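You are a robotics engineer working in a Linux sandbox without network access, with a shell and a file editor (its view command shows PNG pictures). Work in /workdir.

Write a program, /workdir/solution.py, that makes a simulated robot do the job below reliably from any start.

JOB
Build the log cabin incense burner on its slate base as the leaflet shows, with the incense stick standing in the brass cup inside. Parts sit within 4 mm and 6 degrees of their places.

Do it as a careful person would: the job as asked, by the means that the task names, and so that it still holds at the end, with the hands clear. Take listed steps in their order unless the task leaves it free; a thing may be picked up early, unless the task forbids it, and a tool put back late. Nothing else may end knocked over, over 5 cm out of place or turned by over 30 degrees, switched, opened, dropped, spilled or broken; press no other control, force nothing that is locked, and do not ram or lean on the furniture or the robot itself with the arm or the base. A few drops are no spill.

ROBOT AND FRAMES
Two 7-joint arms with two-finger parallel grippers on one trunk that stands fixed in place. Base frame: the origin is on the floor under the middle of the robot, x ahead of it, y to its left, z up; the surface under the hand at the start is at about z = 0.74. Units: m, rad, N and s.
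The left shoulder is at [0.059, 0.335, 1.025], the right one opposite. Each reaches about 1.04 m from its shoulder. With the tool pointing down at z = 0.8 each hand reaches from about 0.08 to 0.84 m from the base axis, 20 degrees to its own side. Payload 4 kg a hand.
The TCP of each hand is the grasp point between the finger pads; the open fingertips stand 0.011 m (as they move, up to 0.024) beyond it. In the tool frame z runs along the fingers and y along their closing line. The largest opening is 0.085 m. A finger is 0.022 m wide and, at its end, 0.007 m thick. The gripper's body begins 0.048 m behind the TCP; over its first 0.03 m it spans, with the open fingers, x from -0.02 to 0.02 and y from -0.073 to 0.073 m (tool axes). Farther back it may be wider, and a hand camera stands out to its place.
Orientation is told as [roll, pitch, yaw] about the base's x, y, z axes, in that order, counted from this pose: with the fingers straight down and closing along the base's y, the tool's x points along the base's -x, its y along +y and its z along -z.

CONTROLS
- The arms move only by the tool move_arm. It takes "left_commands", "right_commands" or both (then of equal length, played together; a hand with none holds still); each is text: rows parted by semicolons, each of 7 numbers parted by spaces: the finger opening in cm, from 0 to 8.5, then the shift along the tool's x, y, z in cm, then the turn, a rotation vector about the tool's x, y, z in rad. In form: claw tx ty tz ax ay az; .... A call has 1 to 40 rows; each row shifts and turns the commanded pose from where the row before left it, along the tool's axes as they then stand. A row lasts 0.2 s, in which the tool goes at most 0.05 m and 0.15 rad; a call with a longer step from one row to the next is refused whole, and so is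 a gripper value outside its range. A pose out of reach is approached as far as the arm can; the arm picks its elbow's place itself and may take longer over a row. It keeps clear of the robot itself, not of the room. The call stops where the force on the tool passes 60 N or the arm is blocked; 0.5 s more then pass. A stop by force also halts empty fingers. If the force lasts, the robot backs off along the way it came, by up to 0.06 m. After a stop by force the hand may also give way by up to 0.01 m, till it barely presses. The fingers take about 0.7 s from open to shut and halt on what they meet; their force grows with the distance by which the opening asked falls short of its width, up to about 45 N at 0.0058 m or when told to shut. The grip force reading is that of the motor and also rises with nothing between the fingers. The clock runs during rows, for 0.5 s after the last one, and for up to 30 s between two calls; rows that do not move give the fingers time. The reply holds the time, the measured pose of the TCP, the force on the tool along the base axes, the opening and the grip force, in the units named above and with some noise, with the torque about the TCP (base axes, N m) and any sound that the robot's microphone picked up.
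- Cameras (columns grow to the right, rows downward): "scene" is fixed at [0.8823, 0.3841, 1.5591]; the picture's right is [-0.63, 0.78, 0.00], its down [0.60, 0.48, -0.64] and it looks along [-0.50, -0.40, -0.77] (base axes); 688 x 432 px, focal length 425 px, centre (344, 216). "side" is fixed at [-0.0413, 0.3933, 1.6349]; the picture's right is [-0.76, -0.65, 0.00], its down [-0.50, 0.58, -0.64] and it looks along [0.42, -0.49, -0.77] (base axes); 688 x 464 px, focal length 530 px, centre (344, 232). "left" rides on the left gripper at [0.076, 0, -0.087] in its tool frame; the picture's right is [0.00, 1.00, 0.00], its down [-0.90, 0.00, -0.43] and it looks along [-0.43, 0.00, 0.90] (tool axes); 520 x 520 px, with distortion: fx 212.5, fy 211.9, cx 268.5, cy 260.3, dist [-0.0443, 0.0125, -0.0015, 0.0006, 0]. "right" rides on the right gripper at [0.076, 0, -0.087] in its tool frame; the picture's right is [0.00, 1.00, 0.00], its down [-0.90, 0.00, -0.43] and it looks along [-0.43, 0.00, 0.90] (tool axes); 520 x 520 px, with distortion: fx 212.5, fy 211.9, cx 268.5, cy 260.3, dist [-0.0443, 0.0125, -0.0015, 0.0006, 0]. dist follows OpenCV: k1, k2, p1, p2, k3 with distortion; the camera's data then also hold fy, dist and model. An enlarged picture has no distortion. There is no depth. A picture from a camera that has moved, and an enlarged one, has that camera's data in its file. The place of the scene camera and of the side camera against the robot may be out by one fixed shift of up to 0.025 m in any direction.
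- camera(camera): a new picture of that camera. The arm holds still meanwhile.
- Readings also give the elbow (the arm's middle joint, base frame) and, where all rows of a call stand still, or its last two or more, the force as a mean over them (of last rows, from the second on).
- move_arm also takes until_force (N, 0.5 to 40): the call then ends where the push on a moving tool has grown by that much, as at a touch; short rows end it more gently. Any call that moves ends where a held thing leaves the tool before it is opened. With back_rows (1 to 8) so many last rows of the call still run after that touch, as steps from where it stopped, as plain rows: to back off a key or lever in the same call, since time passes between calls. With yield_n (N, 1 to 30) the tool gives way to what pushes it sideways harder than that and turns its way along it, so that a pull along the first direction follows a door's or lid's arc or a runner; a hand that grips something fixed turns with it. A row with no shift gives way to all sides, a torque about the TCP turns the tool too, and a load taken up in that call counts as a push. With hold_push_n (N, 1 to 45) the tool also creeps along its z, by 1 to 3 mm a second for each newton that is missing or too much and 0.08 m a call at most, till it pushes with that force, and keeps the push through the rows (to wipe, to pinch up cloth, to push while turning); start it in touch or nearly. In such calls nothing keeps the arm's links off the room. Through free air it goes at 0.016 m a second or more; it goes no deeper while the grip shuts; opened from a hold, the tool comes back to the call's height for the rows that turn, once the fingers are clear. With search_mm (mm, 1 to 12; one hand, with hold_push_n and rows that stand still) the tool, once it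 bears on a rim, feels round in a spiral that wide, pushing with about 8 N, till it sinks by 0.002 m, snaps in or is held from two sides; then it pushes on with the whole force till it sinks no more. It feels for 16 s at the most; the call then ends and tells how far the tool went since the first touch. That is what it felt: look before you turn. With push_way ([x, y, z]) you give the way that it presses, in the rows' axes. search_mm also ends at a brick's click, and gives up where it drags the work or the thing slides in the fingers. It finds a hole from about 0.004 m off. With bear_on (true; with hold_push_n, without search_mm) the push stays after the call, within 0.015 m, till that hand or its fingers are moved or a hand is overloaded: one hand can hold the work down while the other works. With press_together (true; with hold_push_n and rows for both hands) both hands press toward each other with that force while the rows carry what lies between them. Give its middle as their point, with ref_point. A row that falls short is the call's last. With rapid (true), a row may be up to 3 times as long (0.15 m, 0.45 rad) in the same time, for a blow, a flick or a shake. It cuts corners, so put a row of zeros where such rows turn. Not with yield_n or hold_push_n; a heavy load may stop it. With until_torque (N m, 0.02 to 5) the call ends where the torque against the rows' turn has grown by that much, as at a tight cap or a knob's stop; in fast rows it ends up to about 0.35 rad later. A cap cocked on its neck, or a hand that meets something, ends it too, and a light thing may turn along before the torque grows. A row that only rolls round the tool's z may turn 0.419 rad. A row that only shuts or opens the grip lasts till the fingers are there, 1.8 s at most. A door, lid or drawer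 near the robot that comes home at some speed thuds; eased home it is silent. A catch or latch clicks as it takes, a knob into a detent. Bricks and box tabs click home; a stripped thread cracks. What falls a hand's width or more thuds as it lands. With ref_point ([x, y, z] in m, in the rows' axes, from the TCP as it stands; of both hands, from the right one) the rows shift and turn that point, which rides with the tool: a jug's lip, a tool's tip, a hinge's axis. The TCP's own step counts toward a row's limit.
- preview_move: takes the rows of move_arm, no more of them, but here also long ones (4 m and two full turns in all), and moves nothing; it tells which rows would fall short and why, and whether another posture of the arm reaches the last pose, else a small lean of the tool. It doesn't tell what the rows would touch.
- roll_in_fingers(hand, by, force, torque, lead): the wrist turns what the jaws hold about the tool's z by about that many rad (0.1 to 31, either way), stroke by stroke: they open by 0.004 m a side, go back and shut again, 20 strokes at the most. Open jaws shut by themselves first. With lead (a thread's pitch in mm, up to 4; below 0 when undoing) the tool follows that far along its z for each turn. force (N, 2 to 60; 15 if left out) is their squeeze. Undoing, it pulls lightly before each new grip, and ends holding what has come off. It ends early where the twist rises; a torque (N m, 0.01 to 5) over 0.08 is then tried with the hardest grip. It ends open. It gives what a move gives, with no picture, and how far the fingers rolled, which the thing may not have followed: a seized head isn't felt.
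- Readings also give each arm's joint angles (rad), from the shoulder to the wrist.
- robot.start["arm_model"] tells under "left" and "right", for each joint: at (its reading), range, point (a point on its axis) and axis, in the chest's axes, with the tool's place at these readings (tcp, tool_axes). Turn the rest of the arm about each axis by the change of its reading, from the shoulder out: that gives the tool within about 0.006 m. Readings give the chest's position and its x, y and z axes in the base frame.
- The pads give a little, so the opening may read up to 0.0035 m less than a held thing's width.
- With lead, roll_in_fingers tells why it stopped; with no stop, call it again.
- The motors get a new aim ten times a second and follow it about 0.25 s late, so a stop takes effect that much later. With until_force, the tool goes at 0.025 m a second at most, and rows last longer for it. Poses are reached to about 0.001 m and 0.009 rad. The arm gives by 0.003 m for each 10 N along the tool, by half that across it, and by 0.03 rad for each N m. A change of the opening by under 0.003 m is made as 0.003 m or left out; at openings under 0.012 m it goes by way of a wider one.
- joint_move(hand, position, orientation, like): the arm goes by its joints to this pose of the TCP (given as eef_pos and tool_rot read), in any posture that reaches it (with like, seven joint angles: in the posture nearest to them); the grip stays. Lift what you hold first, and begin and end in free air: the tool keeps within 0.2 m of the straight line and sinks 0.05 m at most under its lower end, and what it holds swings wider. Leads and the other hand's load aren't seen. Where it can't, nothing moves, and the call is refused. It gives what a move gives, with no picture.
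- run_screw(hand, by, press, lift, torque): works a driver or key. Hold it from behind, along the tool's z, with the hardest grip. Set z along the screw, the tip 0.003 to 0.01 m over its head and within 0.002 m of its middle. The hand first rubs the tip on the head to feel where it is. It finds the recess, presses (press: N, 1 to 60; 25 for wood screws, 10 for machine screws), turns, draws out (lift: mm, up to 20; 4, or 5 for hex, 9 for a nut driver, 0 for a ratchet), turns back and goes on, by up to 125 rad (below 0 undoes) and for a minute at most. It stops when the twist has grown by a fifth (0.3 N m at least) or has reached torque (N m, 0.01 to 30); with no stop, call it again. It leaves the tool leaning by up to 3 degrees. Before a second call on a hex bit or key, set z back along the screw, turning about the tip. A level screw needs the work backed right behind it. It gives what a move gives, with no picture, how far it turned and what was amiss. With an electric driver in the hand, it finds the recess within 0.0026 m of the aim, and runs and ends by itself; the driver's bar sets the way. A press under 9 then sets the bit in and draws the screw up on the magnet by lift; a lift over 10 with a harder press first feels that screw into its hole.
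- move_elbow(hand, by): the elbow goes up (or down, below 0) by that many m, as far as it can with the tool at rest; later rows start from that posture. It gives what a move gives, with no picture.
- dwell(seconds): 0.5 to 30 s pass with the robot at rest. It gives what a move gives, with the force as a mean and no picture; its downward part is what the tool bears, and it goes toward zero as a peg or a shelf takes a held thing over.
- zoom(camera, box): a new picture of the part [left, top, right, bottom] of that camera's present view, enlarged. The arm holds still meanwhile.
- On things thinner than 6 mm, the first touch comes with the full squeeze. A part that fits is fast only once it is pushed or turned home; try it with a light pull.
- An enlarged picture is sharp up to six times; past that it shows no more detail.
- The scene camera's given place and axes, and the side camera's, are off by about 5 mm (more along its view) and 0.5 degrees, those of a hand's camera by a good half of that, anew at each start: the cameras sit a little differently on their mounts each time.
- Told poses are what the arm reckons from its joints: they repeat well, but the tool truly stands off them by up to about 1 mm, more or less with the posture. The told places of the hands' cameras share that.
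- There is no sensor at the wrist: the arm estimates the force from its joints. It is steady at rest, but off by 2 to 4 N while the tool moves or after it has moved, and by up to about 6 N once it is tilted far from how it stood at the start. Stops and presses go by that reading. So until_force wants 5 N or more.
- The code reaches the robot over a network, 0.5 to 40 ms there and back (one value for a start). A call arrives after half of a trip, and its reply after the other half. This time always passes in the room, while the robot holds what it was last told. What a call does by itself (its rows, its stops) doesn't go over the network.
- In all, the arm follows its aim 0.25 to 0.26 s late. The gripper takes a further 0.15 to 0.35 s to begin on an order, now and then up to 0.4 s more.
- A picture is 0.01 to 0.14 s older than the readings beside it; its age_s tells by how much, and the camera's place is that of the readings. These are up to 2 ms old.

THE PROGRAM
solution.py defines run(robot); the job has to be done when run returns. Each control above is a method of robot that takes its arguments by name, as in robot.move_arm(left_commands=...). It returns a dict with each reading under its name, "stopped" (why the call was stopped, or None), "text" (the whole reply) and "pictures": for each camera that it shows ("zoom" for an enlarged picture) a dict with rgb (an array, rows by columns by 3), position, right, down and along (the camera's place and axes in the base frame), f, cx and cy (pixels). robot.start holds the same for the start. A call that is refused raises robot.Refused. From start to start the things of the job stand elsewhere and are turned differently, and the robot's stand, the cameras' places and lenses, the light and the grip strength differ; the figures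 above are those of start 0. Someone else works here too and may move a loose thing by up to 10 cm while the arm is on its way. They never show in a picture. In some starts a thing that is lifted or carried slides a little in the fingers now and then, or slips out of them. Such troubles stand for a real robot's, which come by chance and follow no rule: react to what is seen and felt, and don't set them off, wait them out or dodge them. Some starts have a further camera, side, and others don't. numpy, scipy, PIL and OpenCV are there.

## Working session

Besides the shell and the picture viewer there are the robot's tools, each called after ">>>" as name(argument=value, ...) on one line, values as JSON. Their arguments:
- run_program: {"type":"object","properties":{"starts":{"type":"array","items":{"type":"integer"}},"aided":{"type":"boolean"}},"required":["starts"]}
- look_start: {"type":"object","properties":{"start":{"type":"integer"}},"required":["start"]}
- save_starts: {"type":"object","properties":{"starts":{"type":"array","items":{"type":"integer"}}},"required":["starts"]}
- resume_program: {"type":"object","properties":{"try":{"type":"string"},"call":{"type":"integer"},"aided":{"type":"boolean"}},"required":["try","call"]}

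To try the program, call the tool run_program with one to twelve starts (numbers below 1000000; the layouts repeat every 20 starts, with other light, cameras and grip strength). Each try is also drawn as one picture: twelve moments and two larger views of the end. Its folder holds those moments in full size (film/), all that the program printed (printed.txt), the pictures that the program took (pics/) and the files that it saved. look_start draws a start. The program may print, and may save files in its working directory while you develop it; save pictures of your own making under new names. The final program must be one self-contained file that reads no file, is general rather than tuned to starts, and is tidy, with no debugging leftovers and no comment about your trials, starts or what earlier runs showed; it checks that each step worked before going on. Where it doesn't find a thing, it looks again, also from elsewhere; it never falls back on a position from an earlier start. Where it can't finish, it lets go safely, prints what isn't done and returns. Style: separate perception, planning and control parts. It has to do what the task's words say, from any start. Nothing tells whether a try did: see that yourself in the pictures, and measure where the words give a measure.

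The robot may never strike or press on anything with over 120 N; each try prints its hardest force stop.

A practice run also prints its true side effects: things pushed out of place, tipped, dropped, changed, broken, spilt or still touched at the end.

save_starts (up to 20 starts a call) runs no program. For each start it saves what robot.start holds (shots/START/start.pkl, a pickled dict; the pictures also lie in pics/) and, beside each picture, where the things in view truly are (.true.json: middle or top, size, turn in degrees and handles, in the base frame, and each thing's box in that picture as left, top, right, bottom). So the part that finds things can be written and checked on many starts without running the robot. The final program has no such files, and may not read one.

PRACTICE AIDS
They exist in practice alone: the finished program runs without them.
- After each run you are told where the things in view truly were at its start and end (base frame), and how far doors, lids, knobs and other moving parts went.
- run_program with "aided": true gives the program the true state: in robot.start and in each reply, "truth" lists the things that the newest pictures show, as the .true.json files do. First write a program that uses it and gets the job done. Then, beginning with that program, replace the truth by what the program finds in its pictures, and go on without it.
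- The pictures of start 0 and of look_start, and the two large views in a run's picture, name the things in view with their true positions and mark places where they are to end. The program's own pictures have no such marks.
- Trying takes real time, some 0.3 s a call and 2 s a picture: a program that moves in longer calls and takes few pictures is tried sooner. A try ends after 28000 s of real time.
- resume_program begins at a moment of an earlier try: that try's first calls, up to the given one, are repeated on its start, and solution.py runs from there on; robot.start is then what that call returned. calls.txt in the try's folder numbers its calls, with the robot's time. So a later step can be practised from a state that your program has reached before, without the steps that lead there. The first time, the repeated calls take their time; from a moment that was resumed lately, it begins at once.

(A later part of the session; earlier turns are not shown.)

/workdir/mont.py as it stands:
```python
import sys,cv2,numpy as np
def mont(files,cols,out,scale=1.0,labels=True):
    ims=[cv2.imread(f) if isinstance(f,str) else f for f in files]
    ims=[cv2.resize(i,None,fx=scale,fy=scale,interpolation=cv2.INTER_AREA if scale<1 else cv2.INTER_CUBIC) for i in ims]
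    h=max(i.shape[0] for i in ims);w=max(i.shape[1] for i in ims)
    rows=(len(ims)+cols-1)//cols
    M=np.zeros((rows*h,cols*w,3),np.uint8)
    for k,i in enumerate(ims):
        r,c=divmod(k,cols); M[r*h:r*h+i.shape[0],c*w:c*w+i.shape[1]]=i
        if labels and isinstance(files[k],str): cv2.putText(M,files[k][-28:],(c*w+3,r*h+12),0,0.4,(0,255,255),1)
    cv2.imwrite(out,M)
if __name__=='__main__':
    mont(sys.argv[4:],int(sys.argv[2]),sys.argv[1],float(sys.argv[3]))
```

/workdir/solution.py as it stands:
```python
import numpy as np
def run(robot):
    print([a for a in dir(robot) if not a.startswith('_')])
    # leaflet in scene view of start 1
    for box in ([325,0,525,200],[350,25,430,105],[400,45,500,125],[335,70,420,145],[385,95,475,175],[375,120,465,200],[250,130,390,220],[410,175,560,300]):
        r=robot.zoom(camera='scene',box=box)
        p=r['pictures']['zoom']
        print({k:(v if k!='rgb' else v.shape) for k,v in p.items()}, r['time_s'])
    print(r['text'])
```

>>> run_program(starts=[1], aided=true)

```text
start 1: the program crashed; ended at 0 s after 1 calls; force stops 0; side effects: none; picture: runs/002_start1/film.png
truly, at the start (base frame, m): slate base middle [0.594, 0.006, 0.754], turned -170.0 degrees; incense stick middle [0.675, -0.229, 0.755], turned -107.0 degrees; short notched log middle [0.511, -0.192, 0.753], turned -5.0 degrees; long notched log middle [0.426, 0.318, 0.753], turned -101.0 degrees; short notched log middle [0.39, -0.229, 0.753], turned 94.0 degrees; long notched log middle [0.492, 0.28, 0.753], turned -90.0 degrees; short notched log middle [0.53, -0.297, 0.753], turned 44.0 degrees; long notched log middle [0.55, 0.388, 0.753], turned -82.0 degrees; short notched log middle [0.497, -0.505,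 0.753], turned 170.0 degrees; long notched log middle [0.63, 0.272, 0.753], turned -91.0 degrees; cabin gable middle [0.698, 0.235, 0.772], turned -97.0 degrees; cabin gable middle [0.82, 0.309, 0.772], turned -35.0 degrees; cabin doorway middle [0.56, 0.173, 0.768], turned -67.0 degrees; cabin roof middle [0.732, -0.381, 0.786], turned -107.0 degrees; stone chimney middle [0.418, -0.013, 0.757], turned -110.0 degrees
truly, at the end (base frame, m): slate base middle [0.594, 0.006, 0.754], turned -170.0 degrees; incense stick middle [0.675, -0.229, 0.755], turned -107.0 degrees; short notched log middle [0.511, -0.192, 0.753], turned -5.0 degrees; long notched log middle [0.426, 0.318, 0.753], turned -101.0 degrees; short notched log middle [0.39, -0.229, 0.753], turned 94.0 degrees; long notched log middle [0.492, 0.28, 0.753], turned -90.0 degrees; short notched log middle [0.53, -0.297, 0.753], turned 44.0 degrees; long notched log middle [0.55, 0.388, 0.753], turned -82.0 degrees; short notched log middle [0.497, -0.505, 0.753], turned 170.0 degrees; long notched log middle [0.63, 0.272, 0.753], turned -91.0 degrees; cabin gable middle [0.698, 0.235, 0.772], turned -97.0 degrees; cabin gable middle [0.82, 0.309, 0.772], turned -35.0 degrees; cabin doorway middle [0.56, 0.173, 0.768], turned -67.0 degrees; cabin roof middle [0.732, -0.381, 0.786], turned -107.0 degrees; stone chimney middle [0.418, -0.013, 0.757], turned -110.0 degrees
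['Refused', 'start']
Traceback (most recent call last):
  File "solution.py", line 8, in run
    print({k:(v if k!='rgb' else v.shape) for k,v in p.items()}, r['time_s'])
                                                                 ~^^^^^^^^^^
KeyError: 'time_s'
```

```bash
cd /workdir; sed -i "s/, r\['time_s'\])/, list(r))/" solution.py
```

```text
(no output)
```

>>> run_program(starts=[1], aided=true)

```text
start 1: the program ran to its end; ended at 0 s after 8 calls; force stops 0; side effects: none; picture: runs/003_start1/film.png
truly, at the start (base frame, m): slate base middle [0.594, 0.006, 0.754], turned -170.0 degrees; incense stick middle [0.675, -0.229, 0.755], turned -107.0 degrees; short notched log middle [0.511, -0.192, 0.753], turned -5.0 degrees; long notched log middle [0.426, 0.318, 0.753], turned -101.0 degrees; short notched log middle [0.39, -0.229, 0.753], turned 94.0 degrees; long notched log middle [0.492, 0.28, 0.753], turned -90.0 degrees; short notched log middle [0.53, -0.297, 0.753], turned 44.0 degrees; long notched log middle [0.55, 0.388, 0.753], turned -82.0 degrees; short notched log middle [0.497, -0.505, 0.753], turned 170.0 degrees; long notched log middle [0.63, 0.272, 0.753], turned -91.0 degrees; cabin gable middle [0.698, 0.235, 0.772], turned -97.0 degrees; cabin gable middle [0.82, 0.309, 0.772], turned -35.0 degrees; cabin doorway middle [0.56, 0.173, 0.768], turned -67.0 degrees; cabin roof middle [0.732, -0.381, 0.786], turned -107.0 degrees; stone chimney middle [0.418, -0.013, 0.757], turned -110.0 degrees
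truly, at the end (base frame, m): slate base middle [0.594, 0.006, 0.754], turned -170.0 degrees; incense stick middle [0.675, -0.229, 0.755], turned -107.0 degrees; short notched log middle [0.511, -0.192, 0.753], turned -5.0 degrees; long notched log middle [0.426, 0.318, 0.753], turned -101.0 degrees; short notched log middle [0.39, -0.229, 0.753], turned 94.0 degrees; long notched log middle [0.492, 0.28, 0.753], turned -90.0 degrees; short notched log middle [0.53, -0.297, 0.753], turned 44.0 degrees; long notched log middle [0.55, 0.388, 0.753], turned -82.0 degrees; short notched log middle [0.497, -0.505, 0.753], turned 170.0 degrees; long notched log middle [0.63, 0.272, 0.753], turned -91.0 degrees; cabin gable middle [0.698, 0.235, 0.772], turned -97.0 degrees; cabin gable middle [0.82, 0.309, 0.772], turned -35.0 degrees; cabin doorway middle [0.56, 0.173, 0.768], turned -67.0 degrees; cabin roof middle [0.732, -0.381, 0.786], turned -107.0 degrees; stone chimney middle [0.418, -0.013, 0.757], turned -110.0 degrees

{'position': array([ 0.1213, -0.7271,  1.4481]), 'right': array([ 0.8007, -0.599 ,  0.    ]), 'down': array([-0.4068, -0.5437, -0.7341]), 'along': array([ 0.4398,  0.5878, -0.679 ]), 'f': 2502.7, 'cx': 95.6, 'cy': 1031.4, 'age_s': 0.051, 'rgb': (432, 688, 3)} ['stopped', 'text', '5.40 times; it has an f, cx and cy of its own', 'truth', 'pictures']
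{'position': array([ 0.1213, -0.7271,  1.4481]), 'right': array([ 0.8007, -0.599 ,  0.    ]), 'down': array([-0.4068, -0.5437, -0.7341]), 'along': array([ 0.4398,  0.5878, -0.679 ]), 'f': 2502.7, 'cx': -228.4, 'cy': 923.4, 'age_s': 0.027, 'rgb': (432, 688, 3)} ['stopped', 'text', '5.40 times; it has an f, cx and cy of its own', 'truth', 'pictures']
{'position': array([ 0.1213, -0.7271,  1.4481]), 'right': array([ 0.8007, -0.599 ,  0.    ]), 'down': array([-0.4068, -0.5437, -0.7341]), 'along': array([ 0.4398,  0.5878, -0.679 ]), 'f': 2669.5, 'cx': 151.0, 'cy': 841.0, 'age_s': 0.037, 'rgb': (432, 688, 3)} ['stopped', 'text', '5.76 times; it has an f, cx and cy of its own', 'truth', 'pictures']
{'position': array([ 0.1213, -0.7271,  1.4481]), 'right': array([ 0.8007, -0.599 ,  0.    ]), 'down': array([-0.4068, -0.5437, -0.7341]), 'along': array([ 0.4398,  0.5878, -0.679 ]), 'f': 2502.7, 'cx': -120.4, 'cy': 653.4, 'age_s': 0.047, 'rgb': (432, 688, 3)} ['stopped', 'text', '5.40 times; it has an f, cx and cy of its own', 'truth', 'pictures']
{'position': array([ 0.1213, -0.7271,  1.4481]), 'right': array([ 0.8007, -0.599 ,  0.    ]), 'down': array([-0.4068, -0.5437, -0.7341]), 'along': array([ 0.4398,  0.5878, -0.679 ]), 'f': 2502.7, 'cx': -66.4, 'cy': 518.4, 'age_s': 0.024, 'rgb': (432, 688, 3)} ['stopped', 'text', '5.40 times; it has an f, cx and cy of its own', 'truth', 'pictures']
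{'position': array([ 0.1213, -0.7271,  1.4481]), 'right': array([ 0.8007, -0.599 ,  0.    ]), 'down': array([-0.4068, -0.5437, -0.7341]), 'along': array([ 0.4398,  0.5878, -0.679 ]), 'f': 2224.6, 'cx': 459.2, 'cy': 412.8, 'age_s': 0.034, 'rgb': (432, 688, 3)} ['stopped', 'text', '4.80 times; it has an f, cx and cy of its own', 'truth', 'pictures']
{'position': array([ 0.1213, -0.7271,  1.4481]), 'right': array([ 0.8007, -0.599 ,  0.    ]), 'down': array([-0.4068, -0.5437, -0.7341]), 'along': array([ 0.4398,  0.5878, -0.679 ]), 'f': 1601.7, 'cx': -143.3, 'cy': 141.7, 'age_s': 0.044, 'rgb': (432, 688, 3)} ['stopped', 'text', '3.46 times; it has an f, cx and cy of its own', 'truth', 'pictures']
3.46 times; it has an f, cx and cy of its own
```

```bash
cd /workdir; ls runs/003_start1 runs/003_start1/*/; python3 mont.py m1.png 3 1 runs/003_start1/pics/00[1-8]*.png
```

```text
runs/003_start1:
calls.txt
film
film.png
pics
printed.txt
solution.py

runs/003_start1/film/:
00_0s.png
01_0s.png
02_0s.png
03_0s.png
04_0s.png
05_0s.png
06_0s.png
07_0s.png
08_0s.png
09_0s.png
10_0s.png
11_0s.png

runs/003_start1/pics/:
000_left.json
000_left.png
000_right.json
000_right.png
000_scene.json
000_scene.png
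000_side.json
000_side.png
001_zoom.json
001_zoom.png
002_zoom.json
002_zoom.png
003_zoom.json
003_zoom.png
004_zoom.json
004_zoom.png
005_zoom.json
005_zoom.png
006_zoom.json
006_zoom.png
007_zoom.json
007_zoom.png
008_zoom.json
008_zoom.png
```

View /workdir/m1.png

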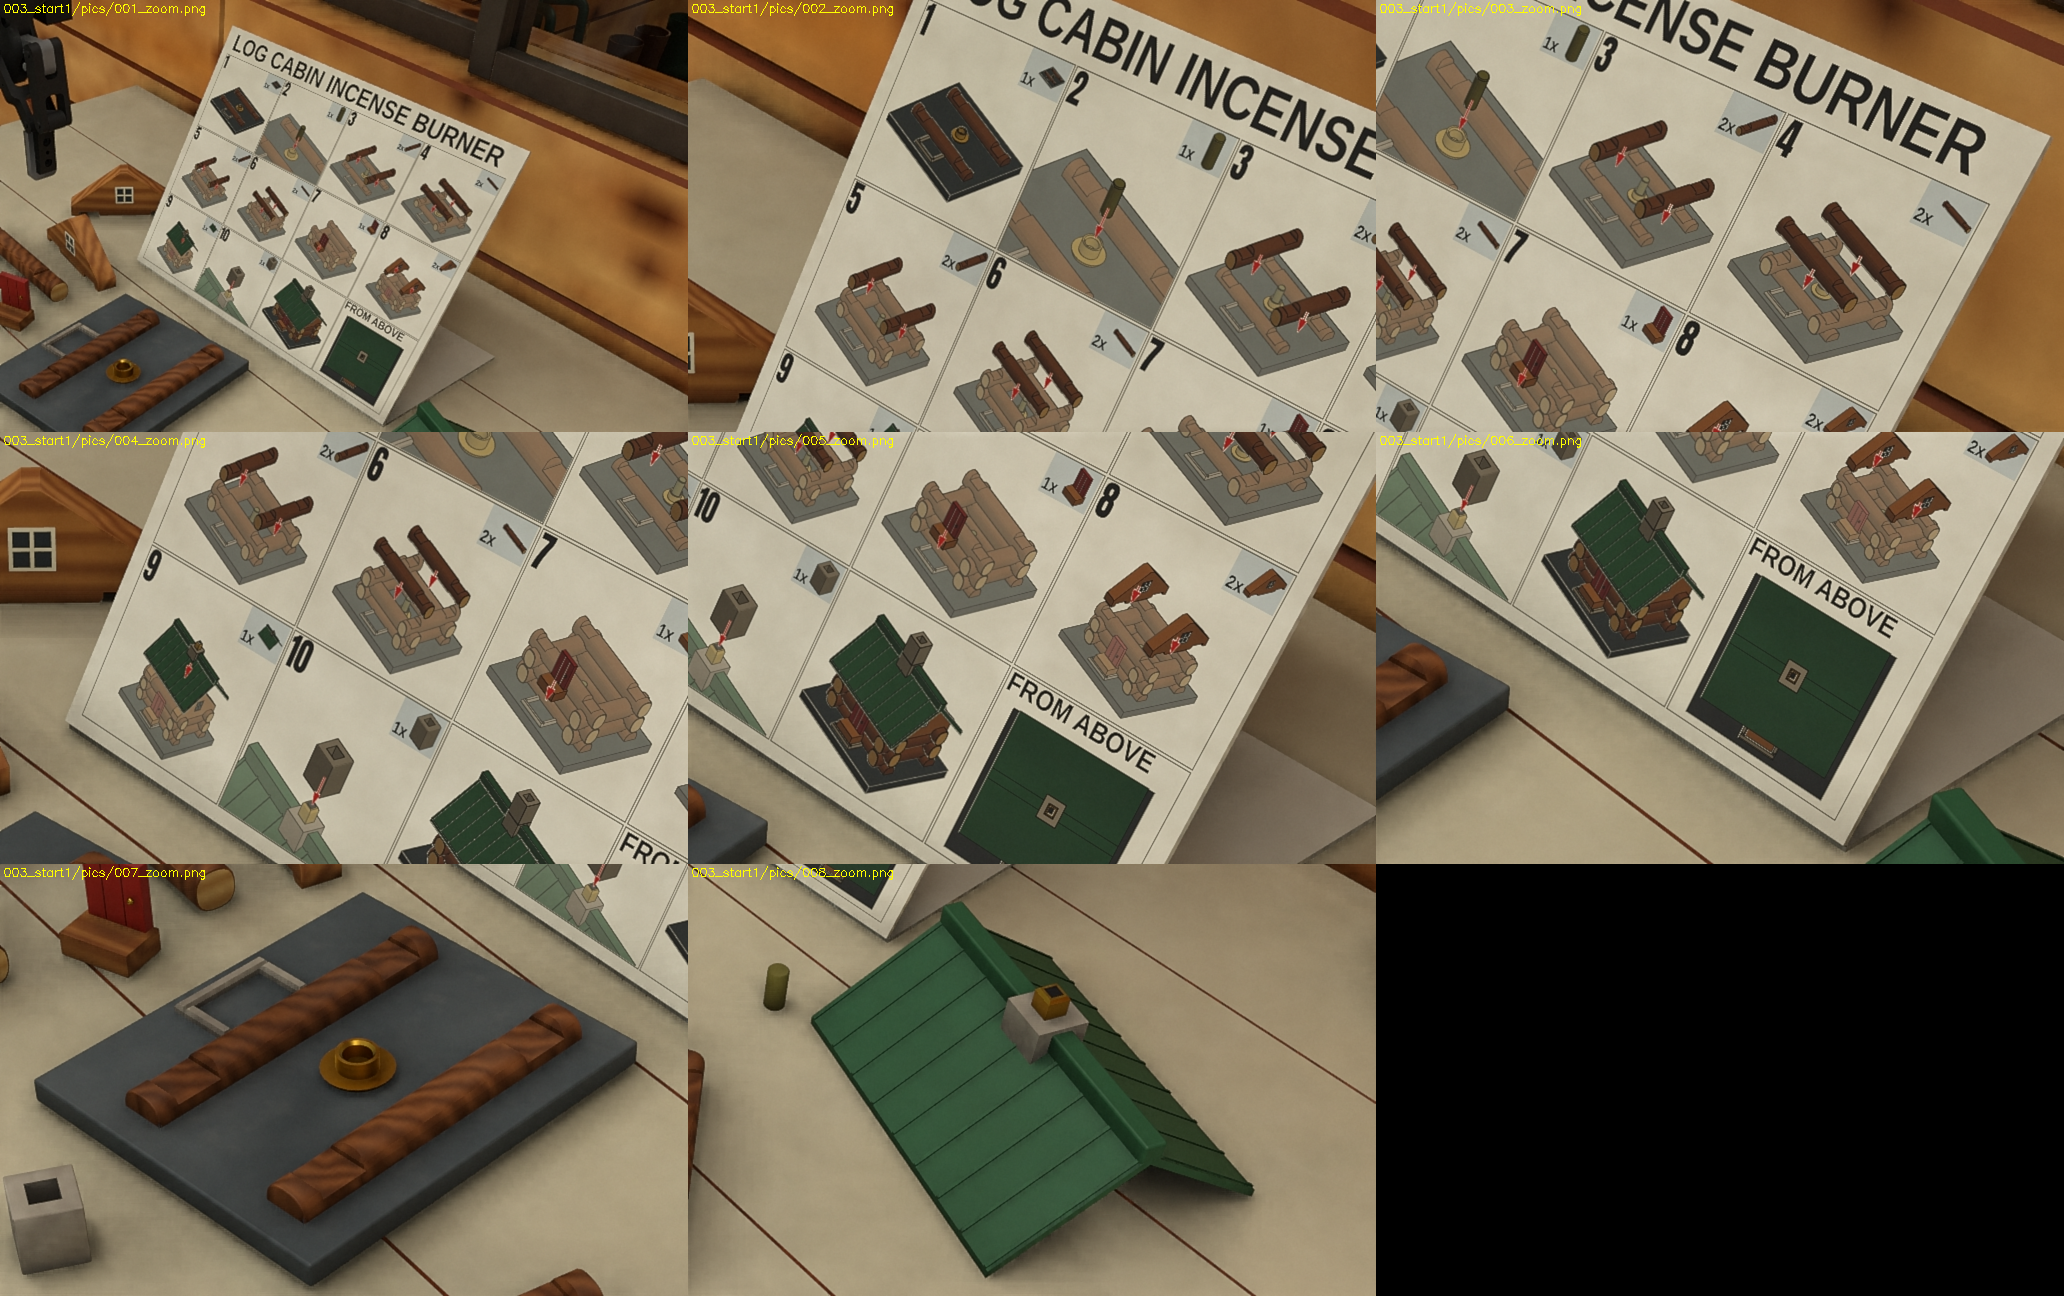

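View /workdir/runs/003_start1/film.png

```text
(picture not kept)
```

>>> run_program(starts=[0], aided=true)

```text
start 0: the program ran to its end; ended at 18 s after 13 calls; force stops 0; side effects: none; picture: runs/004_start0/film.png
truly, at the start (base frame, m): slate base middle [0.531, -0.054, 0.754], turned -95.0 degrees; incense stick middle [0.321, -0.001, 0.755], turned 43.0 degrees; short notched log middle [0.254, -0.284, 0.753], turned -74.0 degrees; long notched log middle [0.272, 0.312, 0.753], turned -79.0 degrees; short notched log middle [0.376, -0.32, 0.753], turned 35.0 degrees; long notched log middle [0.35, 0.298, 0.753], turned -84.0 degrees; short notched log middle [0.468, -0.514, 0.753], turned 17.0 degrees; long notched log middle [0.414, 0.238, 0.753], turned -91.0 degrees; short notched log middle [0.319, -0.121, 0.753], turned -2.0 degrees; long notched log middle [0.463, 0.228, 0.753], turned -93.0 degrees; cabin gable middle [0.535, 0.234, 0.772], turned -85.0 degrees; cabin gable middle [0.614, 0.242, 0.772], turned -103.0 degrees; cabin doorway middle [0.359, 0.109, 0.768], turned 119.0 degrees; cabin roof middle [0.572, -0.286, 0.786], turned -178.0 degrees; stone chimney middle [0.249, 0.051, 0.757], turned 133.0 degrees; log cabin leaflet middle [0.799, -0.04, 0.873], turned -90.0 degrees
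truly, at the end (base frame, m): slate base middle [0.531, -0.054, 0.754], turned -95.0 degrees; incense stick middle [0.321, -0.001, 0.755], turned 43.0 degrees; short notched log middle [0.254, -0.284, 0.753], turned -74.0 degrees; long notched log middle [0.272, 0.312, 0.753], turned -79.0 degrees; short notched log middle [0.376, -0.32, 0.753], turned 35.0 degrees; long notched log middle [0.35, 0.298, 0.753], turned -84.0 degrees; short notched log middle [0.468, -0.514, 0.753], turned 17.0 degrees; long notched log middle [0.414, 0.238, 0.753], turned -91.0 degrees; short notched log middle [0.319, -0.121, 0.753], turned -2.0 degrees; long notched log middle [0.463, 0.228, 0.753], turned -93.0 degrees; cabin gable middle [0.535, 0.234, 0.772], turned -85.0 degrees; cabin gable middle [0.614, 0.242, 0.772], turned -103.0 degrees; cabin doorway middle [0.359, 0.109, 0.768], turned 119.0 degrees; cabin roof middle [0.572, -0.286, 0.786], turned -178.0 degrees; stone chimney middle [0.249, 0.051, 0.757], turned 133.0 degrees; log cabin leaflet middle [0.799, -0.04, 0.873], turned -90.0 degrees
3.0, 'tilt': 0, 'foot_top_z': [0.74, 0.766]}, {'name': 'cabin gable', 'centre': [0.535, 0.234, 0.772], 'size': [0.148, 0.026, 0.063], 'yaw': -85.0, 'tilt': 0, 'foot_top_z': [0.74, 0.803]}, {'name': 'cabin gable', 'centre': [0.614, 0.242, 0.772], 'size': [0.148, 0.026, 0.063], 'yaw': -103.0, 'tilt': 0, 'foot_top_z': [0.74, 0.803]}, {'name': 'cabin doorway', 'centre': [0.359, 0.109, 0.768], 'size': [0.044, 0.03, 0.056], 'yaw': 119.0, 'tilt': 0, 'foot_top_z': [0.74, 0.796]}, {'name': 'cabin roof', 'centre': [0.572, -0.286, 0.786], 'size': [0.21, 0.172, 0.092], 'yaw': -178.0, 'tilt': 0, 'foot_top_z': [0.74, 0.832]}, {'name': 'stone chimney', 'centre': [0.249, 0.051, 0.757], 'size':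 [0.032, 0.032, 0.034], 'yaw': 133.0, 'tilt': 0, 'foot_top_z': [0.74, 0.774]}, {'name': 'log cabin leaflet', 'centre': [0.799, -0.04, 0.873], 'size': [0.42, 0.193, 0.265], 'yaw': -90.0, 'tilt': 0, 'foot_top_z': [0.74, 1.005]}], 'pictures': {}}
5.728521823883057 time_s: 17.4
left_eef_pos: [0.4992, 0.2138, 1.0341]
left_tool_rot: [0.0, 0.0, -0.002]
left_ft_force: [-0.9, 0.3, 0.8]
left_wrist_torque: [-0.05, -0.16, 0.01]
left_finger_gap: 0.0852
left_grasp_force: 0.0
left_joint angles: [-0.143, 0.429, -0.613, 1.431, 0.248, 1.358, 2.665]
left_elbow: [0.229, 0.361, 1.4089]
right_eef_pos: [0.5496, -0.1998, 0.9497]
right_tool_rot: [-0.004, -0.002, -0.002]
right_ft_force: [-1.8, 0.8, -0.7]
right_wrist_torque: [-0.25, -0.33, 0.14]
right_finger_gap: 0.0852
right_grasp_force: 0.0
right_joint angles: [0.955, 0.969, 1.524, 1.466, -0.965, 1.588, -2.639]
right_elbow: [0.2719, -0.0509, 1.2579]
chest position: [0.0001, 0.0001, 1.0248]
chest axes: [[1.0, 0.0, 0.0], [0.0, 1.0, 0.0], [0.0, 0.0, 1.0]]
1.606217384338379 time_s: 18.4
left_eef_pos: [0.4993, 0.2138, 1.0341]
left_tool_rot: [0.0, 0.0, -0.002]
left_ft_force: [-0.8, 0.2, 0.7]
left_mean force: [-0.75, 0.29, 0.7]
left_wrist_torque: [-0.04, -0.14, 0.01]
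left_finger_gap: 0.0852
left_grasp_force: 0.0
left_joint angles: [-0.143, 0.429, -0.613, 1.431, 0.248, 1.358, 2.665]
left_elbow: [0.229, 0.361, 1.4089]
right_eef_pos: [0.5497, -0.1999, 0.9498]
right_tool_rot: [-0.002, -0.002, 0.0]
right_ft_force: [-1.9, 0.9, -0.7]
right_mean force: [-1.83, 0.83, -0.75]
right_wrist_torque: [-0.26, -0.33, 0.13]
right_finger_gap: 0.0852
right_grasp_force: 0.1
right_joint angles: [0.955, 0.967, 1.522, 1.466, -0.965, 1.588, -2.639]
right_elbow: [0.2719, -0.0509, 1.2579]
chest position: [0.0001, 0.0001, 1.0248]
chest axes: [[1.0, 0.0, 0.0], [0.0, 1.0, 0.0], [0.0, 0.0, 1.0]]
```

```bash
cd /workdir; cut -c1-700 runs/004_start0/printed.txt | head -60; cat runs/004_start0/calls.txt | cut -c1-200; ls runs/004_start0/pics
```

```text
right t 2.1 real 3.0 n 4 err [ 0.2 -0.4  1.1] [ 0.     0.    -0.002] q [-0.009, 0.794, -0.911, 1.271, 0.616, 1.36, 2.265] F [-0.7, 1.7, -0.4] gap 0.0852 0.2 None []
time_s: 2.1
left_eef_pos: [0.4993, 0.2137, 1.0341]
left_tool_rot: [0.0, 0.0, -0.002]
left_ft_force: [-0.7, 0.4, 0.6]
left_wrist_torque: [-0.09, -0.11, -0.03]
left_finger_gap: 0.0852
left_grasp_force: 0.1
left_joint angles: [-0.143, 0.429, -0.613, 1.431, 0.248, 1.358, 2.665]
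left_elbow: [0.229, 0.361, 1.4089]
right_eef_pos: [0.5502, -0.1004, 0.9511]
right_tool_rot: [0.0, 0.0, -0.002]
right_ft_force: [-0.7, 1.7, -0.4]
right_wrist_torque: [-0.29, -0.12, -0.01]
right_finger_gap: 0.0852
right_grasp_force: 0.2
right_joint angles: [-0.009, 0.794, -0.911, 1.271, 0.616, 1.36, 2.265]
right_elbow: [0.3569, -0.34, 1.323]
right joints allow a turn about the tool's z of: [6.283, -1.047]
chest position: [0.0001, 0.0001, 1.0248]
chest axes: [[1.0, 0.0, 0.0], [0.0, 1.0, 0.0], [0.0, 0.0, 1.0]]
['stopped', 'text', 'time_s', 'left_eef_pos', 'left_tool_rot', 'left_ft_force', 'left_wrist_torque', 'left_finger_gap', 'left_grasp_force', 'left_joint angles', 'left_elbow', 'right_eef_pos', 'right_tool_rot', 'right_ft_force', 'right_wrist_torque', 'right_finger_gap', 'right_grasp_force', 'right_joint angles', 'right_elbow', "right joints allow a turn about the tool's z of", 'chest position', 'chest axes', 'truth', 'pictures']
0.680877685546875 taken
0.5675456523895264 1.93 times; it has an f, cx and cy of its own {'position': array([ 0.4744, -0.1006,  1.038 ]), 'right': array([2.5e-03, 1.0e+00, 3.0e-04]), 'down': array([ 0.9026, -0.0025,  0.4304]), 'along': array([ 4.304e-01, -8.000e-04, -9.026e-01]), 'f': 409.4, 'cx': 277.5, 'cy': 520.2, 'age_s': 0.047, 'rgb': (520, 520, 3)}
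right t 3.9 real 2.3 n 6 err [-0.4  0.4  1.3] [-0.0021  0.0021  0.002 ] q [0.072, 0.733, -0.717, 1.269, 0.473, 1.309, 1.566] F [-1.4, 1.2, 1.6] gap 0.0852 0.1 None []
right t 6.4 real 3.5 n 6 err [-0.3  0.3 -0.3] [0.    0.    0.002] q [0.161, 0.684, -0.518, 1.281, 0.335, 1.262, 0.859] F [-3.5, 1.4, 0.2] gap 0.0852 0.1 None []
right t 8.1 real 2.5 n 6 err [-0.3  0.4  0.4] [ 0.0009  0.0035 -0.001 ] q [0.262, 0.651, -0.318, 1.283, 0.199, 1.241, 0.157] F [-1.1, 1.6, -0.6] gap 0.0852 0.0 None []
right t 9.9 real 2.4 n 6 err [-0.1  0.3 -0.2] [-0.0019  0.0021  0.0008] q [0.354, 0.634, -0.15, 1.288, 0.094, 1.23, -0.564] F [-1.4, 0.9, 0.9] gap 0.0852 0.0 None []
right t 11.6 real 2.4 n 6 err [ 0.4  0.1 -0.4] [ 0.0028 -0.0002 -0.0002] q [0.463, 0.623, 0.049, 1.297, -0.033, 1.222, -1.271] F [-0.6, 0.8, 0.1] gap 0.0852 0.1 None []
right t 13.3 real 2.7 n 6 err [ 0.2  0.2 -0.1] [-0.0018  0.0022 -0.0002] q [0.576, 0.628, 0.25, 1.299, -0.154, 1.236, -1.979] F [-0.9, 1.4, -1.7] gap 0.0852 0.1 None []
{'stopped': None, 'text': 'every row is in reach', 'every row is in reach': '', 'truth': [{'name': 'slate base', 'centre': [0.531, -0.054, 0.754], 'size': [0.23, 0.197, 0.029], 'yaw': -95.0, 'tilt': 0, 'foot_top_z': [0.74, 0.769]}, {'name': 'incense stick', 'centre': [0.321, -0.001, 0.755], 'size': [0.014, 0.014, 0.03], 'yaw': 43.0, 'tilt': 0, 'foot_top_z': [0.74, 0.77]}, {'name': 'short notched log', 'centre': [0.254, -0.284, 0.753], 'size': [0.154, 0.026, 0.026], 'yaw': -74.0, 'tilt': 0, 'foot_top_z': [0.74, 0.766]}, {'name': 'long notched log', 'centre': [0.272, 0.312, 0.753], 'size': [0.194, 0.026, 0.026], 'yaw': -79.0, 'tilt': 0, 'foot_top_z': [0.74, 0.766]}, {'name': 'short notched log
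{'stopped': None, 'text': 'every row is in reach', 'every row is in reach': '', 'truth': [{'name': 'slate base', 'centre': [0.531, -0.054, 0.754], 'size': [0.23, 0.197, 0.029], 'yaw': -95.0, 'tilt': 0, 'foot_top_z': [0.74, 0.769]}, {'name': 'incense stick', 'centre': [0.321, -0.001, 0.755], 'size': [0.014, 0.014, 0.03], 'yaw': 43.0, 'tilt': 0, 'foot_top_z': [0.74, 0.77]}, {'name': 'short notched log', 'centre': [0.254, -0.284, 0.753], 'size': [0.154, 0.026, 0.026], 'yaw': -74.0, 'tilt': 0, 'foot_top_z': [0.74, 0.766]}, {'name': 'long notched log', 'centre': [0.272, 0.312, 0.753], 'size': [0.194, 0.026, 0.026], 'yaw': -79.0, 'tilt': 0, 'foot_top_z': [0.74, 0.766]}, {'name': 'short notched log
5.728521823883057 time_s: 17.4
left_eef_pos: [0.4992, 0.2138, 1.0341]
left_tool_rot: [0.0, 0.0, -0.002]
left_ft_force: [-0.9, 0.3, 0.8]
left_wrist_torque: [-0.05, -0.16, 0.01]
left_finger_gap: 0.0852
left_grasp_force: 0.0
left_joint angles: [-0.143, 0.429, -0.613, 1.431, 0.248, 1.358, 2.665]
left_elbow: [0.229, 0.361, 1.4089]
right_eef_pos: [0.5496, -0.1998, 0.9497]
right_tool_rot: [-0.004, -0.002, -0.002]
right_ft_force: [-1.8, 0.8, -0.7]
right_wrist_torque: [-0.25, -0.33, 0.14]
right_finger_gap: 0.0852
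right_grasp_force: 0.0
right_joint angles: [0.955, 0.969, 1.524, 1.466, -0.965, 1.588, -2.639]
right_elbow: [0.2719, -0.0509, 1.2579]
chest position: [0.0001, 0.0001, 1.0248]
chest axes: [[1.0, 0.0, 0.0], [0.0, 1.0, 0.0], [0.0, 0.0, 1.0]]
1.606217384338379 time_s: 18.4
left_eef_pos: [0.4993, 0.2138, 1.0341]
left_tool_rot: [0.0, 0.0, -0.002]
left_ft_force: [-0.8, 0.2, 0.7]
left_mean force: [-0.75, 0.29, 0.7]
left_wrist_torque: [-0.04, -0.14, 0.01]
left_finger_gap: 0.0852
left_grasp_force: 0.0
left_joint angles: [-0.143, 0.429, -0.613, 1.431, 0.248, 1.358, 2.665]
1 2.1 s move_arm
2 2.1 s camera
3 2.2 s zoom
4 3.9 s move_arm
5 6.4 s move_arm
6 8.1 s move_arm
7 9.9 s move_arm
8 11.6 s move_arm
9 13.3 s move_arm
10 13.4 s preview_move
11 13.4 s preview_move
12 17.4 s joint_move
13 18.4 s dwell
000_left.json
000_left.png
000_right.json
000_right.png
000_scene.json
000_scene.png
000_side.json
000_side.png
002_right.json
002_right.png
003_zoom.json
003_zoom.png
```

```bash
cd /workdir; cat >> devlib.py <<'E'
import cv2
def project(pic,P):
    P=np.atleast_2d(P)-pic['position']
    x=P@pic['right'];y=P@pic['down'];z=P@pic['along']
    x,y=x/z,y/z
    if 'dist' in pic:
        k1,k2,p1,p2,k3=pic['dist'];r2=x*x+y*y;f=1+k1*r2+k2*r2*r2+k3*r2**3
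        x,y=x*f+2*p1*x*y+p2*(r2+2*x*x),y*f+p1*(r2+2*y*y)+2*p2*x*y
    return np.stack([pic['f']*x+pic['cx'],pic.get('fy',pic['f'])*y+pic['cy']],1)
CAMP=np.array([0.076,0,-0.087])
def zoom_at(robot,arm,P,rad):
    pic=dict(robot.start['pictures'][arm.side])
    p=np.array(arm.last[arm.side+'_eef_pos']);R=rot_of(arm.last[arm.side+'_tool_rot'])
    pic.update(position=p+R@CAMP,right=R@[0,1,0],down=R@[-.903,0,-.43],along=R@[-.43,0,.903])
    uv=project(pic,P)[0]; h=max(44,rad*pic['f']/((P-pic['position'])@pic['along']))
    h=min(h,259); u=np.clip(uv[0],h,520-h);v=np.clip(uv[1],h,520-h)
    return robot.zoom(camera=arm.side,box=[int(u-h),int(v-h),int(u+h),int(v+h)])['pictures']['zoom']
def view_pose(P,yaw,tilt,dist):
    R=down(yaw,-tilt)
    cam=np.array(P)-dist*R[:,2]
    return cam-R@CAMP,R
E
cat > body.py <<'E'
def run(robot):
    R=Arm(robot,'right');L=Arm(robot,'left')
    out=[]
    def look(arm,name,P,yaw,tilt,dist,zs):
        p,Rt=view_pose(P,np.radians(yaw),np.radians(tilt),dist)
        arm.go(p,Rt)
        arm.last=robot.dwell(seconds=0.5)
        for off,rad in zs:
            z=zoom_at(robot,arm,np.array(P)+off,rad); out.append((name,z,arm.last[arm.side+'_eef_pos'],arm.last[arm.side+'_tool_rot']))
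    o=np.zeros(3)
    P=[0.468,-0.514,0.753];ax=np.array([np.cos(0.297),np.sin(0.297),0])
    zs=[(o,0.09),(ax*0.055,0.03),(-ax*0.055,0.03)]
    look(R,'short',P,17,0,0.2,zs)
    look(R,'short',P,17,55,0.22,zs)
    look(R,'short',P,-73,0,0.2,zs)
    look(R,'short',P,-73,35,0.2,zs)
    look(R,'short',P,-73,65,0.25,zs)
    P=[0.572,-0.286,0.79]; top=np.array([0,0,0.035])
    zs=[(o,0.14),(top,0.03)]
    look(R,'roof',P,-90,0,0.25,zs)
    look(R,'roof',P,-90,50,0.3,zs)
    look(R,'roof',P,0,0,0.25,zs)
    look(R,'roof',P,0,65,0.28,zs+[(np.array([-0.1,0,0.01]),0.05),(np.array([-0.1,0.06,-0.03]),0.04)])
    P=[0.531,-0.054,0.754]
    zs=[(o,0.15),(np.array([0.02,0,0]),0.03),(np.array([-0.06,0,0]),0.04),(np.array([-0.03,0.08,0]),0.035),(np.array([-0.03,-0.07,0]),0.035)]
    look(R,'base',P,-5,0,0.23,zs)
    look(R,'base',P,-5,50,0.25,zs)
    look(R,'base',P,-95,0,0.23,zs)
    look(R,'base',P,-95,40,0.25,zs)
    R.go([0.45,-0.35,1.0],down(-1.))
    P=[0.321,-0.001,0.755]; zs=[(o,0.03)]
    look(L,'stick',P,0,0,0.18,zs)
    look(L,'stick',P,90,50,0.2,zs)
    P=[0.249,0.051,0.757]
    look(L,'chim',P,43,0,0.18,zs)
    look(L,'chim',P,133,50,0.2,zs)
    P=[0.359,0.109,0.768]; zs=[(o,0.04)]
    look(L,'door',P,29,0,0.18,zs)
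    look(L,'door',P,29,50,0.2,zs)
    look(L,'door',P,119,55,0.2,zs)
    look(L,'door',P,209,55,0.2,zs)
    P=[0.614,0.242,0.772]; zs=[(o,0.085),(np.array([0.012,0.05,-0.015]),0.03),(np.array([-0.012,-0.05,-0.015]),0.03)]
    look(L,'gable',P,167,0,0.2,zs)
    look(L,'gable',P,257,50,0.22,zs)
    look(L,'gable',P,167,0,0.2,[])
    P=[0.535,0.234,0.772]; zs=[(o,0.085),(np.array([-0.005,0.05,-0.015]),0.03),(np.array([0.005,-0.05,-0.015]),0.03)]
    look(L,'gable',P,5,0,0.2,zs)
    look(L,'gable',P,5,65,0.25,zs)
    P=[0.272,0.312,0.753]; zs=[(o,0.11),(np.array([-0.014,0.07,0]),0.03),(np.array([0.014,-0.07,0]),0.03)]
    look(L,'long',P,11,0,0.2,zs)
    look(L,'long',P,101,0,0.2,zs)
    pickle.dump(out,open('close.pkl','wb'))
E
cat devlib.py body.py > solution.py
```

```text
(no output)
```

>>> run_program(starts=[0], aided=true)

```text
start 0: the program ran to its end; ended at 106 s after 128 calls; force stops 0; side effects: none; picture: runs/005_start0/film.png
truly, at the start (base frame, m): slate base middle [0.531, -0.054, 0.754], turned -95.0 degrees; incense stick middle [0.321, -0.001, 0.755], turned 43.0 degrees; short notched log middle [0.254, -0.284, 0.753], turned -74.0 degrees; long notched log middle [0.272, 0.312, 0.753], turned -79.0 degrees; short notched log middle [0.376, -0.32, 0.753], turned 35.0 degrees; long notched log middle [0.35, 0.298, 0.753], turned -84.0 degrees; short notched log middle [0.468, -0.514, 0.753], turned 17.0 degrees; long notched log middle [0.414, 0.238, 0.753], turned -91.0 degrees; short notched log middle [0.319, -0.121, 0.753], turned -2.0 degrees; long notched log middle [0.463, 0.228, 0.753], turned -93.0 degrees; cabin gable middle [0.535, 0.234, 0.772], turned -85.0 degrees; cabin gable middle [0.614,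 0.242, 0.772], turned -103.0 degrees; cabin doorway middle [0.359, 0.109, 0.768], turned 119.0 degrees; cabin roof middle [0.572, -0.286, 0.786], turned -178.0 degrees; stone chimney middle [0.249, 0.051, 0.757], turned 133.0 degrees; log cabin leaflet middle [0.799, -0.04, 0.873], turned -90.0 degrees
truly, at the end (base frame, m): slate base middle [0.531, -0.054, 0.754], turned -95.0 degrees; incense stick middle [0.321, -0.001, 0.755], turned 43.0 degrees; short notched log middle [0.254, -0.284, 0.753], turned -74.0 degrees; long notched log middle [0.272, 0.312, 0.753], turned -79.0 degrees; short notched log middle [0.376, -0.32, 0.753], turned 35.0 degrees; long notched log middle [0.35, 0.298, 0.753], turned -84.0 degrees; short notched log middle [0.468, -0.514, 0.753], turned 17.0 degrees; long notched log middle [0.414, 0.238, 0.753], turned -91.0 degrees; short notched log middle [0.319, -0.121, 0.753], turned -2.0 degrees; long notched log middle [0.463, 0.228, 0.753], turned -93.0 degrees; cabin gable middle [0.535, 0.234, 0.772], turned -85.0 degrees; cabin gable middle [0.614, 0.242, 0.772], turned -103.0 degrees; cabin doorway middle [0.359, 0.109, 0.768], turned 119.0 degrees; cabin roof middle [0.572, -0.286, 0.786], turned -178.0 degrees; stone chimney middle [0.249, 0.051, 0.757], turned 133.0 degrees; log cabin leaflet middle [0.799, -0.04, 0.873], turned -90.0 degrees
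.    0.   ] q [0.435, 0.684, -0.536, 1.684, 0.429, 0.895, 1.997] F [-0.7, 1.9, 3.5] gap 0.0852 0.1 None []
left t 59.8 real 3.0 n 13 err [-0.5  0.1  0. ] [0.0013 0.     0.0002] q [1.192, 1.096, 0.079, 0.911, 0.286, 1.937, 0.433] F [-1.2, 2.0, -1.7] gap 0.0852 0.0 None []
left t 63.2 real 3.0 n 9 err [ 0.1 -0.   0.3] [-0.0051 -0.0048 -0.0035] q [0.454, 0.4, -0.374, 2.152, 0.248, 0.621, 1.395] F [-1.4, 0.0, 2.3] gap 0.0852 0.1 None []
left t 67.4 real 3.4 n 13 err [0.4 0.1 0.4] [-0.0018 -0.0034  0.0042] q [0.934, 0.972, 0.066, 1.187, -0.099, 1.855, -0.038] F [-0.4, 5.6, 0.5] gap 0.0852 0.1 None []
left t 71.8 real 3.2 n 14 err [ 0.1 -0.6  0.7] [-0.002  -0.0068 -0.0052] q [0.112, 0.531, -0.499, 1.899, 0.351, 0.792, 1.84] F [-1.2, 1.6, 3.1] gap 0.0852 0.1 None []
left t 74.9 real 2.2 n 7 err [0.4 0.5 0.3] [ 0.0005 -0.0035  0.0003] q [1.513, 0.56, 0.147, 2.14, 0.916, 1.023, 0.529] F [2.2, 2.3, 0.3] gap 0.0852 0.0 None []
left t 78.9 real 2.6 n 12 err [ 0.2 -0.2  1. ] [-0.0036  0.0026 -0.0012] q [0.953, 1.119, 0.335, 0.925, 0.035, 2.032, 0.415] F [-1.4, 3.2, -0.5] gap 0.0852 0.1 None []
left t 80.9 real 1.3 n 12 err [-16.4 -61.9   1.8] [ 0.0048 -0.0266 -1.4427] q [0.908, 1.114, 0.361, 0.92, -0.04, 2.046, 0.347] F [-1.6, 4.2, -2.3] gap 0.0852 0.1 None []
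left t 84.7 real 2.7 n 9 err [ -11.2 -309.7    5.9] [-8.0000e-04 -2.8800e-02 -1.4434e+00] q [0.717, 0.805, 0.079, 1.145, -0.063, 1.168, 1.031] F [-0.1, 1.4, -0.2] gap 0.0852 0.1 None []
left t 87.7 real 2.1 n 13 err [ -83.6 -368.9  -15.4] [-0.1152 -0.8506 -2.3846] q [0.705, 1.255, 0.161, 0.175, -0.159, 1.981, 0.539] F [-0.5, 4.4, 1.7] gap 0.0852 0.0 None []
left t 92.4 real 6.2 n 13 err [  56.6 -287.2  -50.7] [-0.1245 -0.8452 -2.3851] q [-0.049, 0.97, -0.688, 1.511, -0.054, 0.456, 2.48] F [-0.3, 1.3, 3.3] gap 0.0852 0.1 None []
left t 97.1 real 5.3 n 21 err [ -55.3 -283.   -45.6] [-0.4509 -0.5508 -1.3394] q [-0.25, 1.592, -1.749, 1.639, 1.583, 1.094, 3.06] F [0.0, -0.1, 2.3] gap 0.0852 0.1 None []
left t 99.2 real 1.1 n 9 err [ 129.1 -245.6  -82.5] [ 0.1728  0.3274 -1.4   ] q [-0.391, 1.623, -1.651, 1.773, 1.618, 0.862, 3.061] F [1.3, -1.5, 2.3] gap 0.0852 0.0 None []
left t 101.1 real 1.2 n 9 err [ 206.2 -344.5  -39.7] [-0.4803 -0.6761 -1.4087] q [-0.37, 1.646, -1.705, 1.751, 1.632, 0.958, 3.06] F [-0.7, -0.5, 1.5] gap 0.0852 0.0 None []
left t 105.3 real 4.9 n 12 err [ 352.7 -331.6  -92.6] [-0.4763 -0.674  -1.4009] q [-0.494, 1.751, -1.684, 1.602, 1.527, 0.962, 1.826] F [-0.9, -0.9, 6.6] gap 0.0852 0.1 None []
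```

```bash
cd /workdir; ls runs/005_start0; cat > v.py <<'E'
import pickle,sys,cv2,numpy as np
from mont import mont
d=pickle.load(open(sys.argv[1],'rb'))
ims=[]
for i,e in enumerate(d):
    if e[0] in sys.argv[3].split(','):
        im=cv2.cvtColor(e[1]['rgb'],cv2.COLOR_RGB2BGR).copy(); cv2.putText(im,f'{i} {e[0]}',(4,16),0,0.6,(0,255,255),2); ims.append(im)
mont(ims,int(sys.argv[4]),sys.argv[2],float(sys.argv[5]) if len(sys.argv)>5 else 1)
E
F=$(find . -name close.pkl | head -1); echo $F; cp $F close0.pkl; python3 v.py close0.pkl m1.png short 3 1; python3 v.py close0.pkl m2.png roof 4 1; grep -c . runs/005_start0/printed.txt; cut -c1-150 runs/005_start0/printed.txt | head -16
```

```text
calls.txt
close.pkl
film
film.png
pics
printed.txt
solution.py
./runs/005_start0/close.pkl
29
right t 2.9 real 3.3 n 8 err [0.4 1.  1.1] [-0.0006  0.0019  0.0003] q [-0.908, 0.967, -1.152, 1.525, 0.909, 1.258, 3.06] F [-1.3, 0.4, -1.0] gap 0.08
right t 7.0 real 3.8 n 7 err [-0.1  0.6  1.1] [ 0.0061 -0.0024  0.0017] q [-1.89, 1.901, -2.053, 2.328, 1.562, 1.182, 3.065] F [-3.5, -2.4, -0.7] gap 
right t 12.1 real 4.8 n 13 err [ 0.2 -0.3  0.6] [ 0.0031 -0.0032 -0.0019] q [-1.182, 1.319, -1.679, 1.55, 1.319, 1.677, 1.47] F [-2.7, 1.9, 0.4] gap 0
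right t 14.9 real 2.2 n 5 err [ 0.5 -0.1  0.4] [-0.003  -0.0009  0.0001] q [-0.86, 1.051, -1.463, 2.079, 1.555, 1.707, 0.707] F [-1.9, -0.1, -1.6] gap
right t 17.4 real 2.2 n 4 err [ 0.1 -0.2  0.7] [-0.0001 -0.0014  0.0058] q [-0.037, 1.044, -0.932, 2.168, 1.388, 1.918, -0.005] F [-1.5, 0.1, -1.0] ga
right t 20.9 real 3.2 n 9 err [0.6 0.  1.4] [ 0.002  -0.002   0.0018] q [-0.667, 0.934, -1.335, 1.374, 0.899, 1.501, 0.969] F [-2.2, 0.6, 0.2] gap 0.0
right t 24.1 real 3.1 n 7 err [0.2 0.7 1.3] [-0.0003  0.0013  0.0003] q [0.471, 1.016, -0.532, 0.86, 1.033, 2.025, 0.771] F [-1.2, -0.5, 0.7] gap 0.08
right t 28.5 real 3.4 n 13 err [-0.1  0.2  0.4] [ 0.    -0.002  0.005] q [-0.342, 0.974, -1.122, 1.042, 0.843, 1.543, 2.595] F [-0.1, 0.0, 1.6] gap 0.
right t 32.3 real 3.7 n 9 err [56.4 -0.1  3.3] [0.0027 0.2935 0.0004] q [-0.757, 0.503, -1.295, 2.527, 2.135, 0.833, 0.895] F [-3.9, -1.0, -1.5] gap 0
right t 37.2 real 3.2 n 9 err [ 36.1  -0.3 -46.1] [1.000e-04 2.941e-01 2.100e-03] q [0.368, 1.407, -0.998, 0.051, 0.866, 1.976, 2.611] F [-0.6, 1.2, 1
right t 41.2 real 2.7 n 7 err [48.1 -0.1 -2.5] [-0.0007  0.2925  0.0051] q [0.264, 0.635, -0.845, 1.885, 1.316, 0.998, 1.236] F [-4.7, 0.3, -2.2] gap 
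right t 45.7 real 3.9 n 13 err [ 39.4  -0.1 -22. ] [-0.0012  0.2931  0.0022] q [0.045, 1.019, -0.721, 1.004, 0.445, 1.545, 0.848] F [0.1, -0.3, -1.5] 
right t 49.2 real 3.0 n 5 err [ 38.5 -57.3 -38.5] [ 0.3208  0.2593 -0.0457] q [0.543, 1.257, -0.108, 0.297, 0.267, 2.054, 1.009] F [0.0, 1.5, 0.3] gap
right t 53.5 real 2.9 n 10 err [  30.1  -62.2 -127.4] [ 0.3224  0.2555 -0.0491] q [-0.637, 0.773, -0.496, 1.487, 0.077, 1.267, 2.271] F [-1.9, -0.8, 1
left t 55.6 real 3.4 n 8 err [0.8 0.  0.1] [0.003 0.    0.   ] q [0.435, 0.684, -0.536, 1.684, 0.429, 0.895, 1.997] F [-0.7, 1.9, 3.5] gap 0.0852 0.1 
left t 59.8 real 3.0 n 13 err [-0.5  0.1  0. ] [0.0013 0.     0.0002] q [1.192, 1.096, 0.079, 0.911, 0.286, 1.937, 0.433] F [-1.2, 2.0, -1.7] gap 0.08
```

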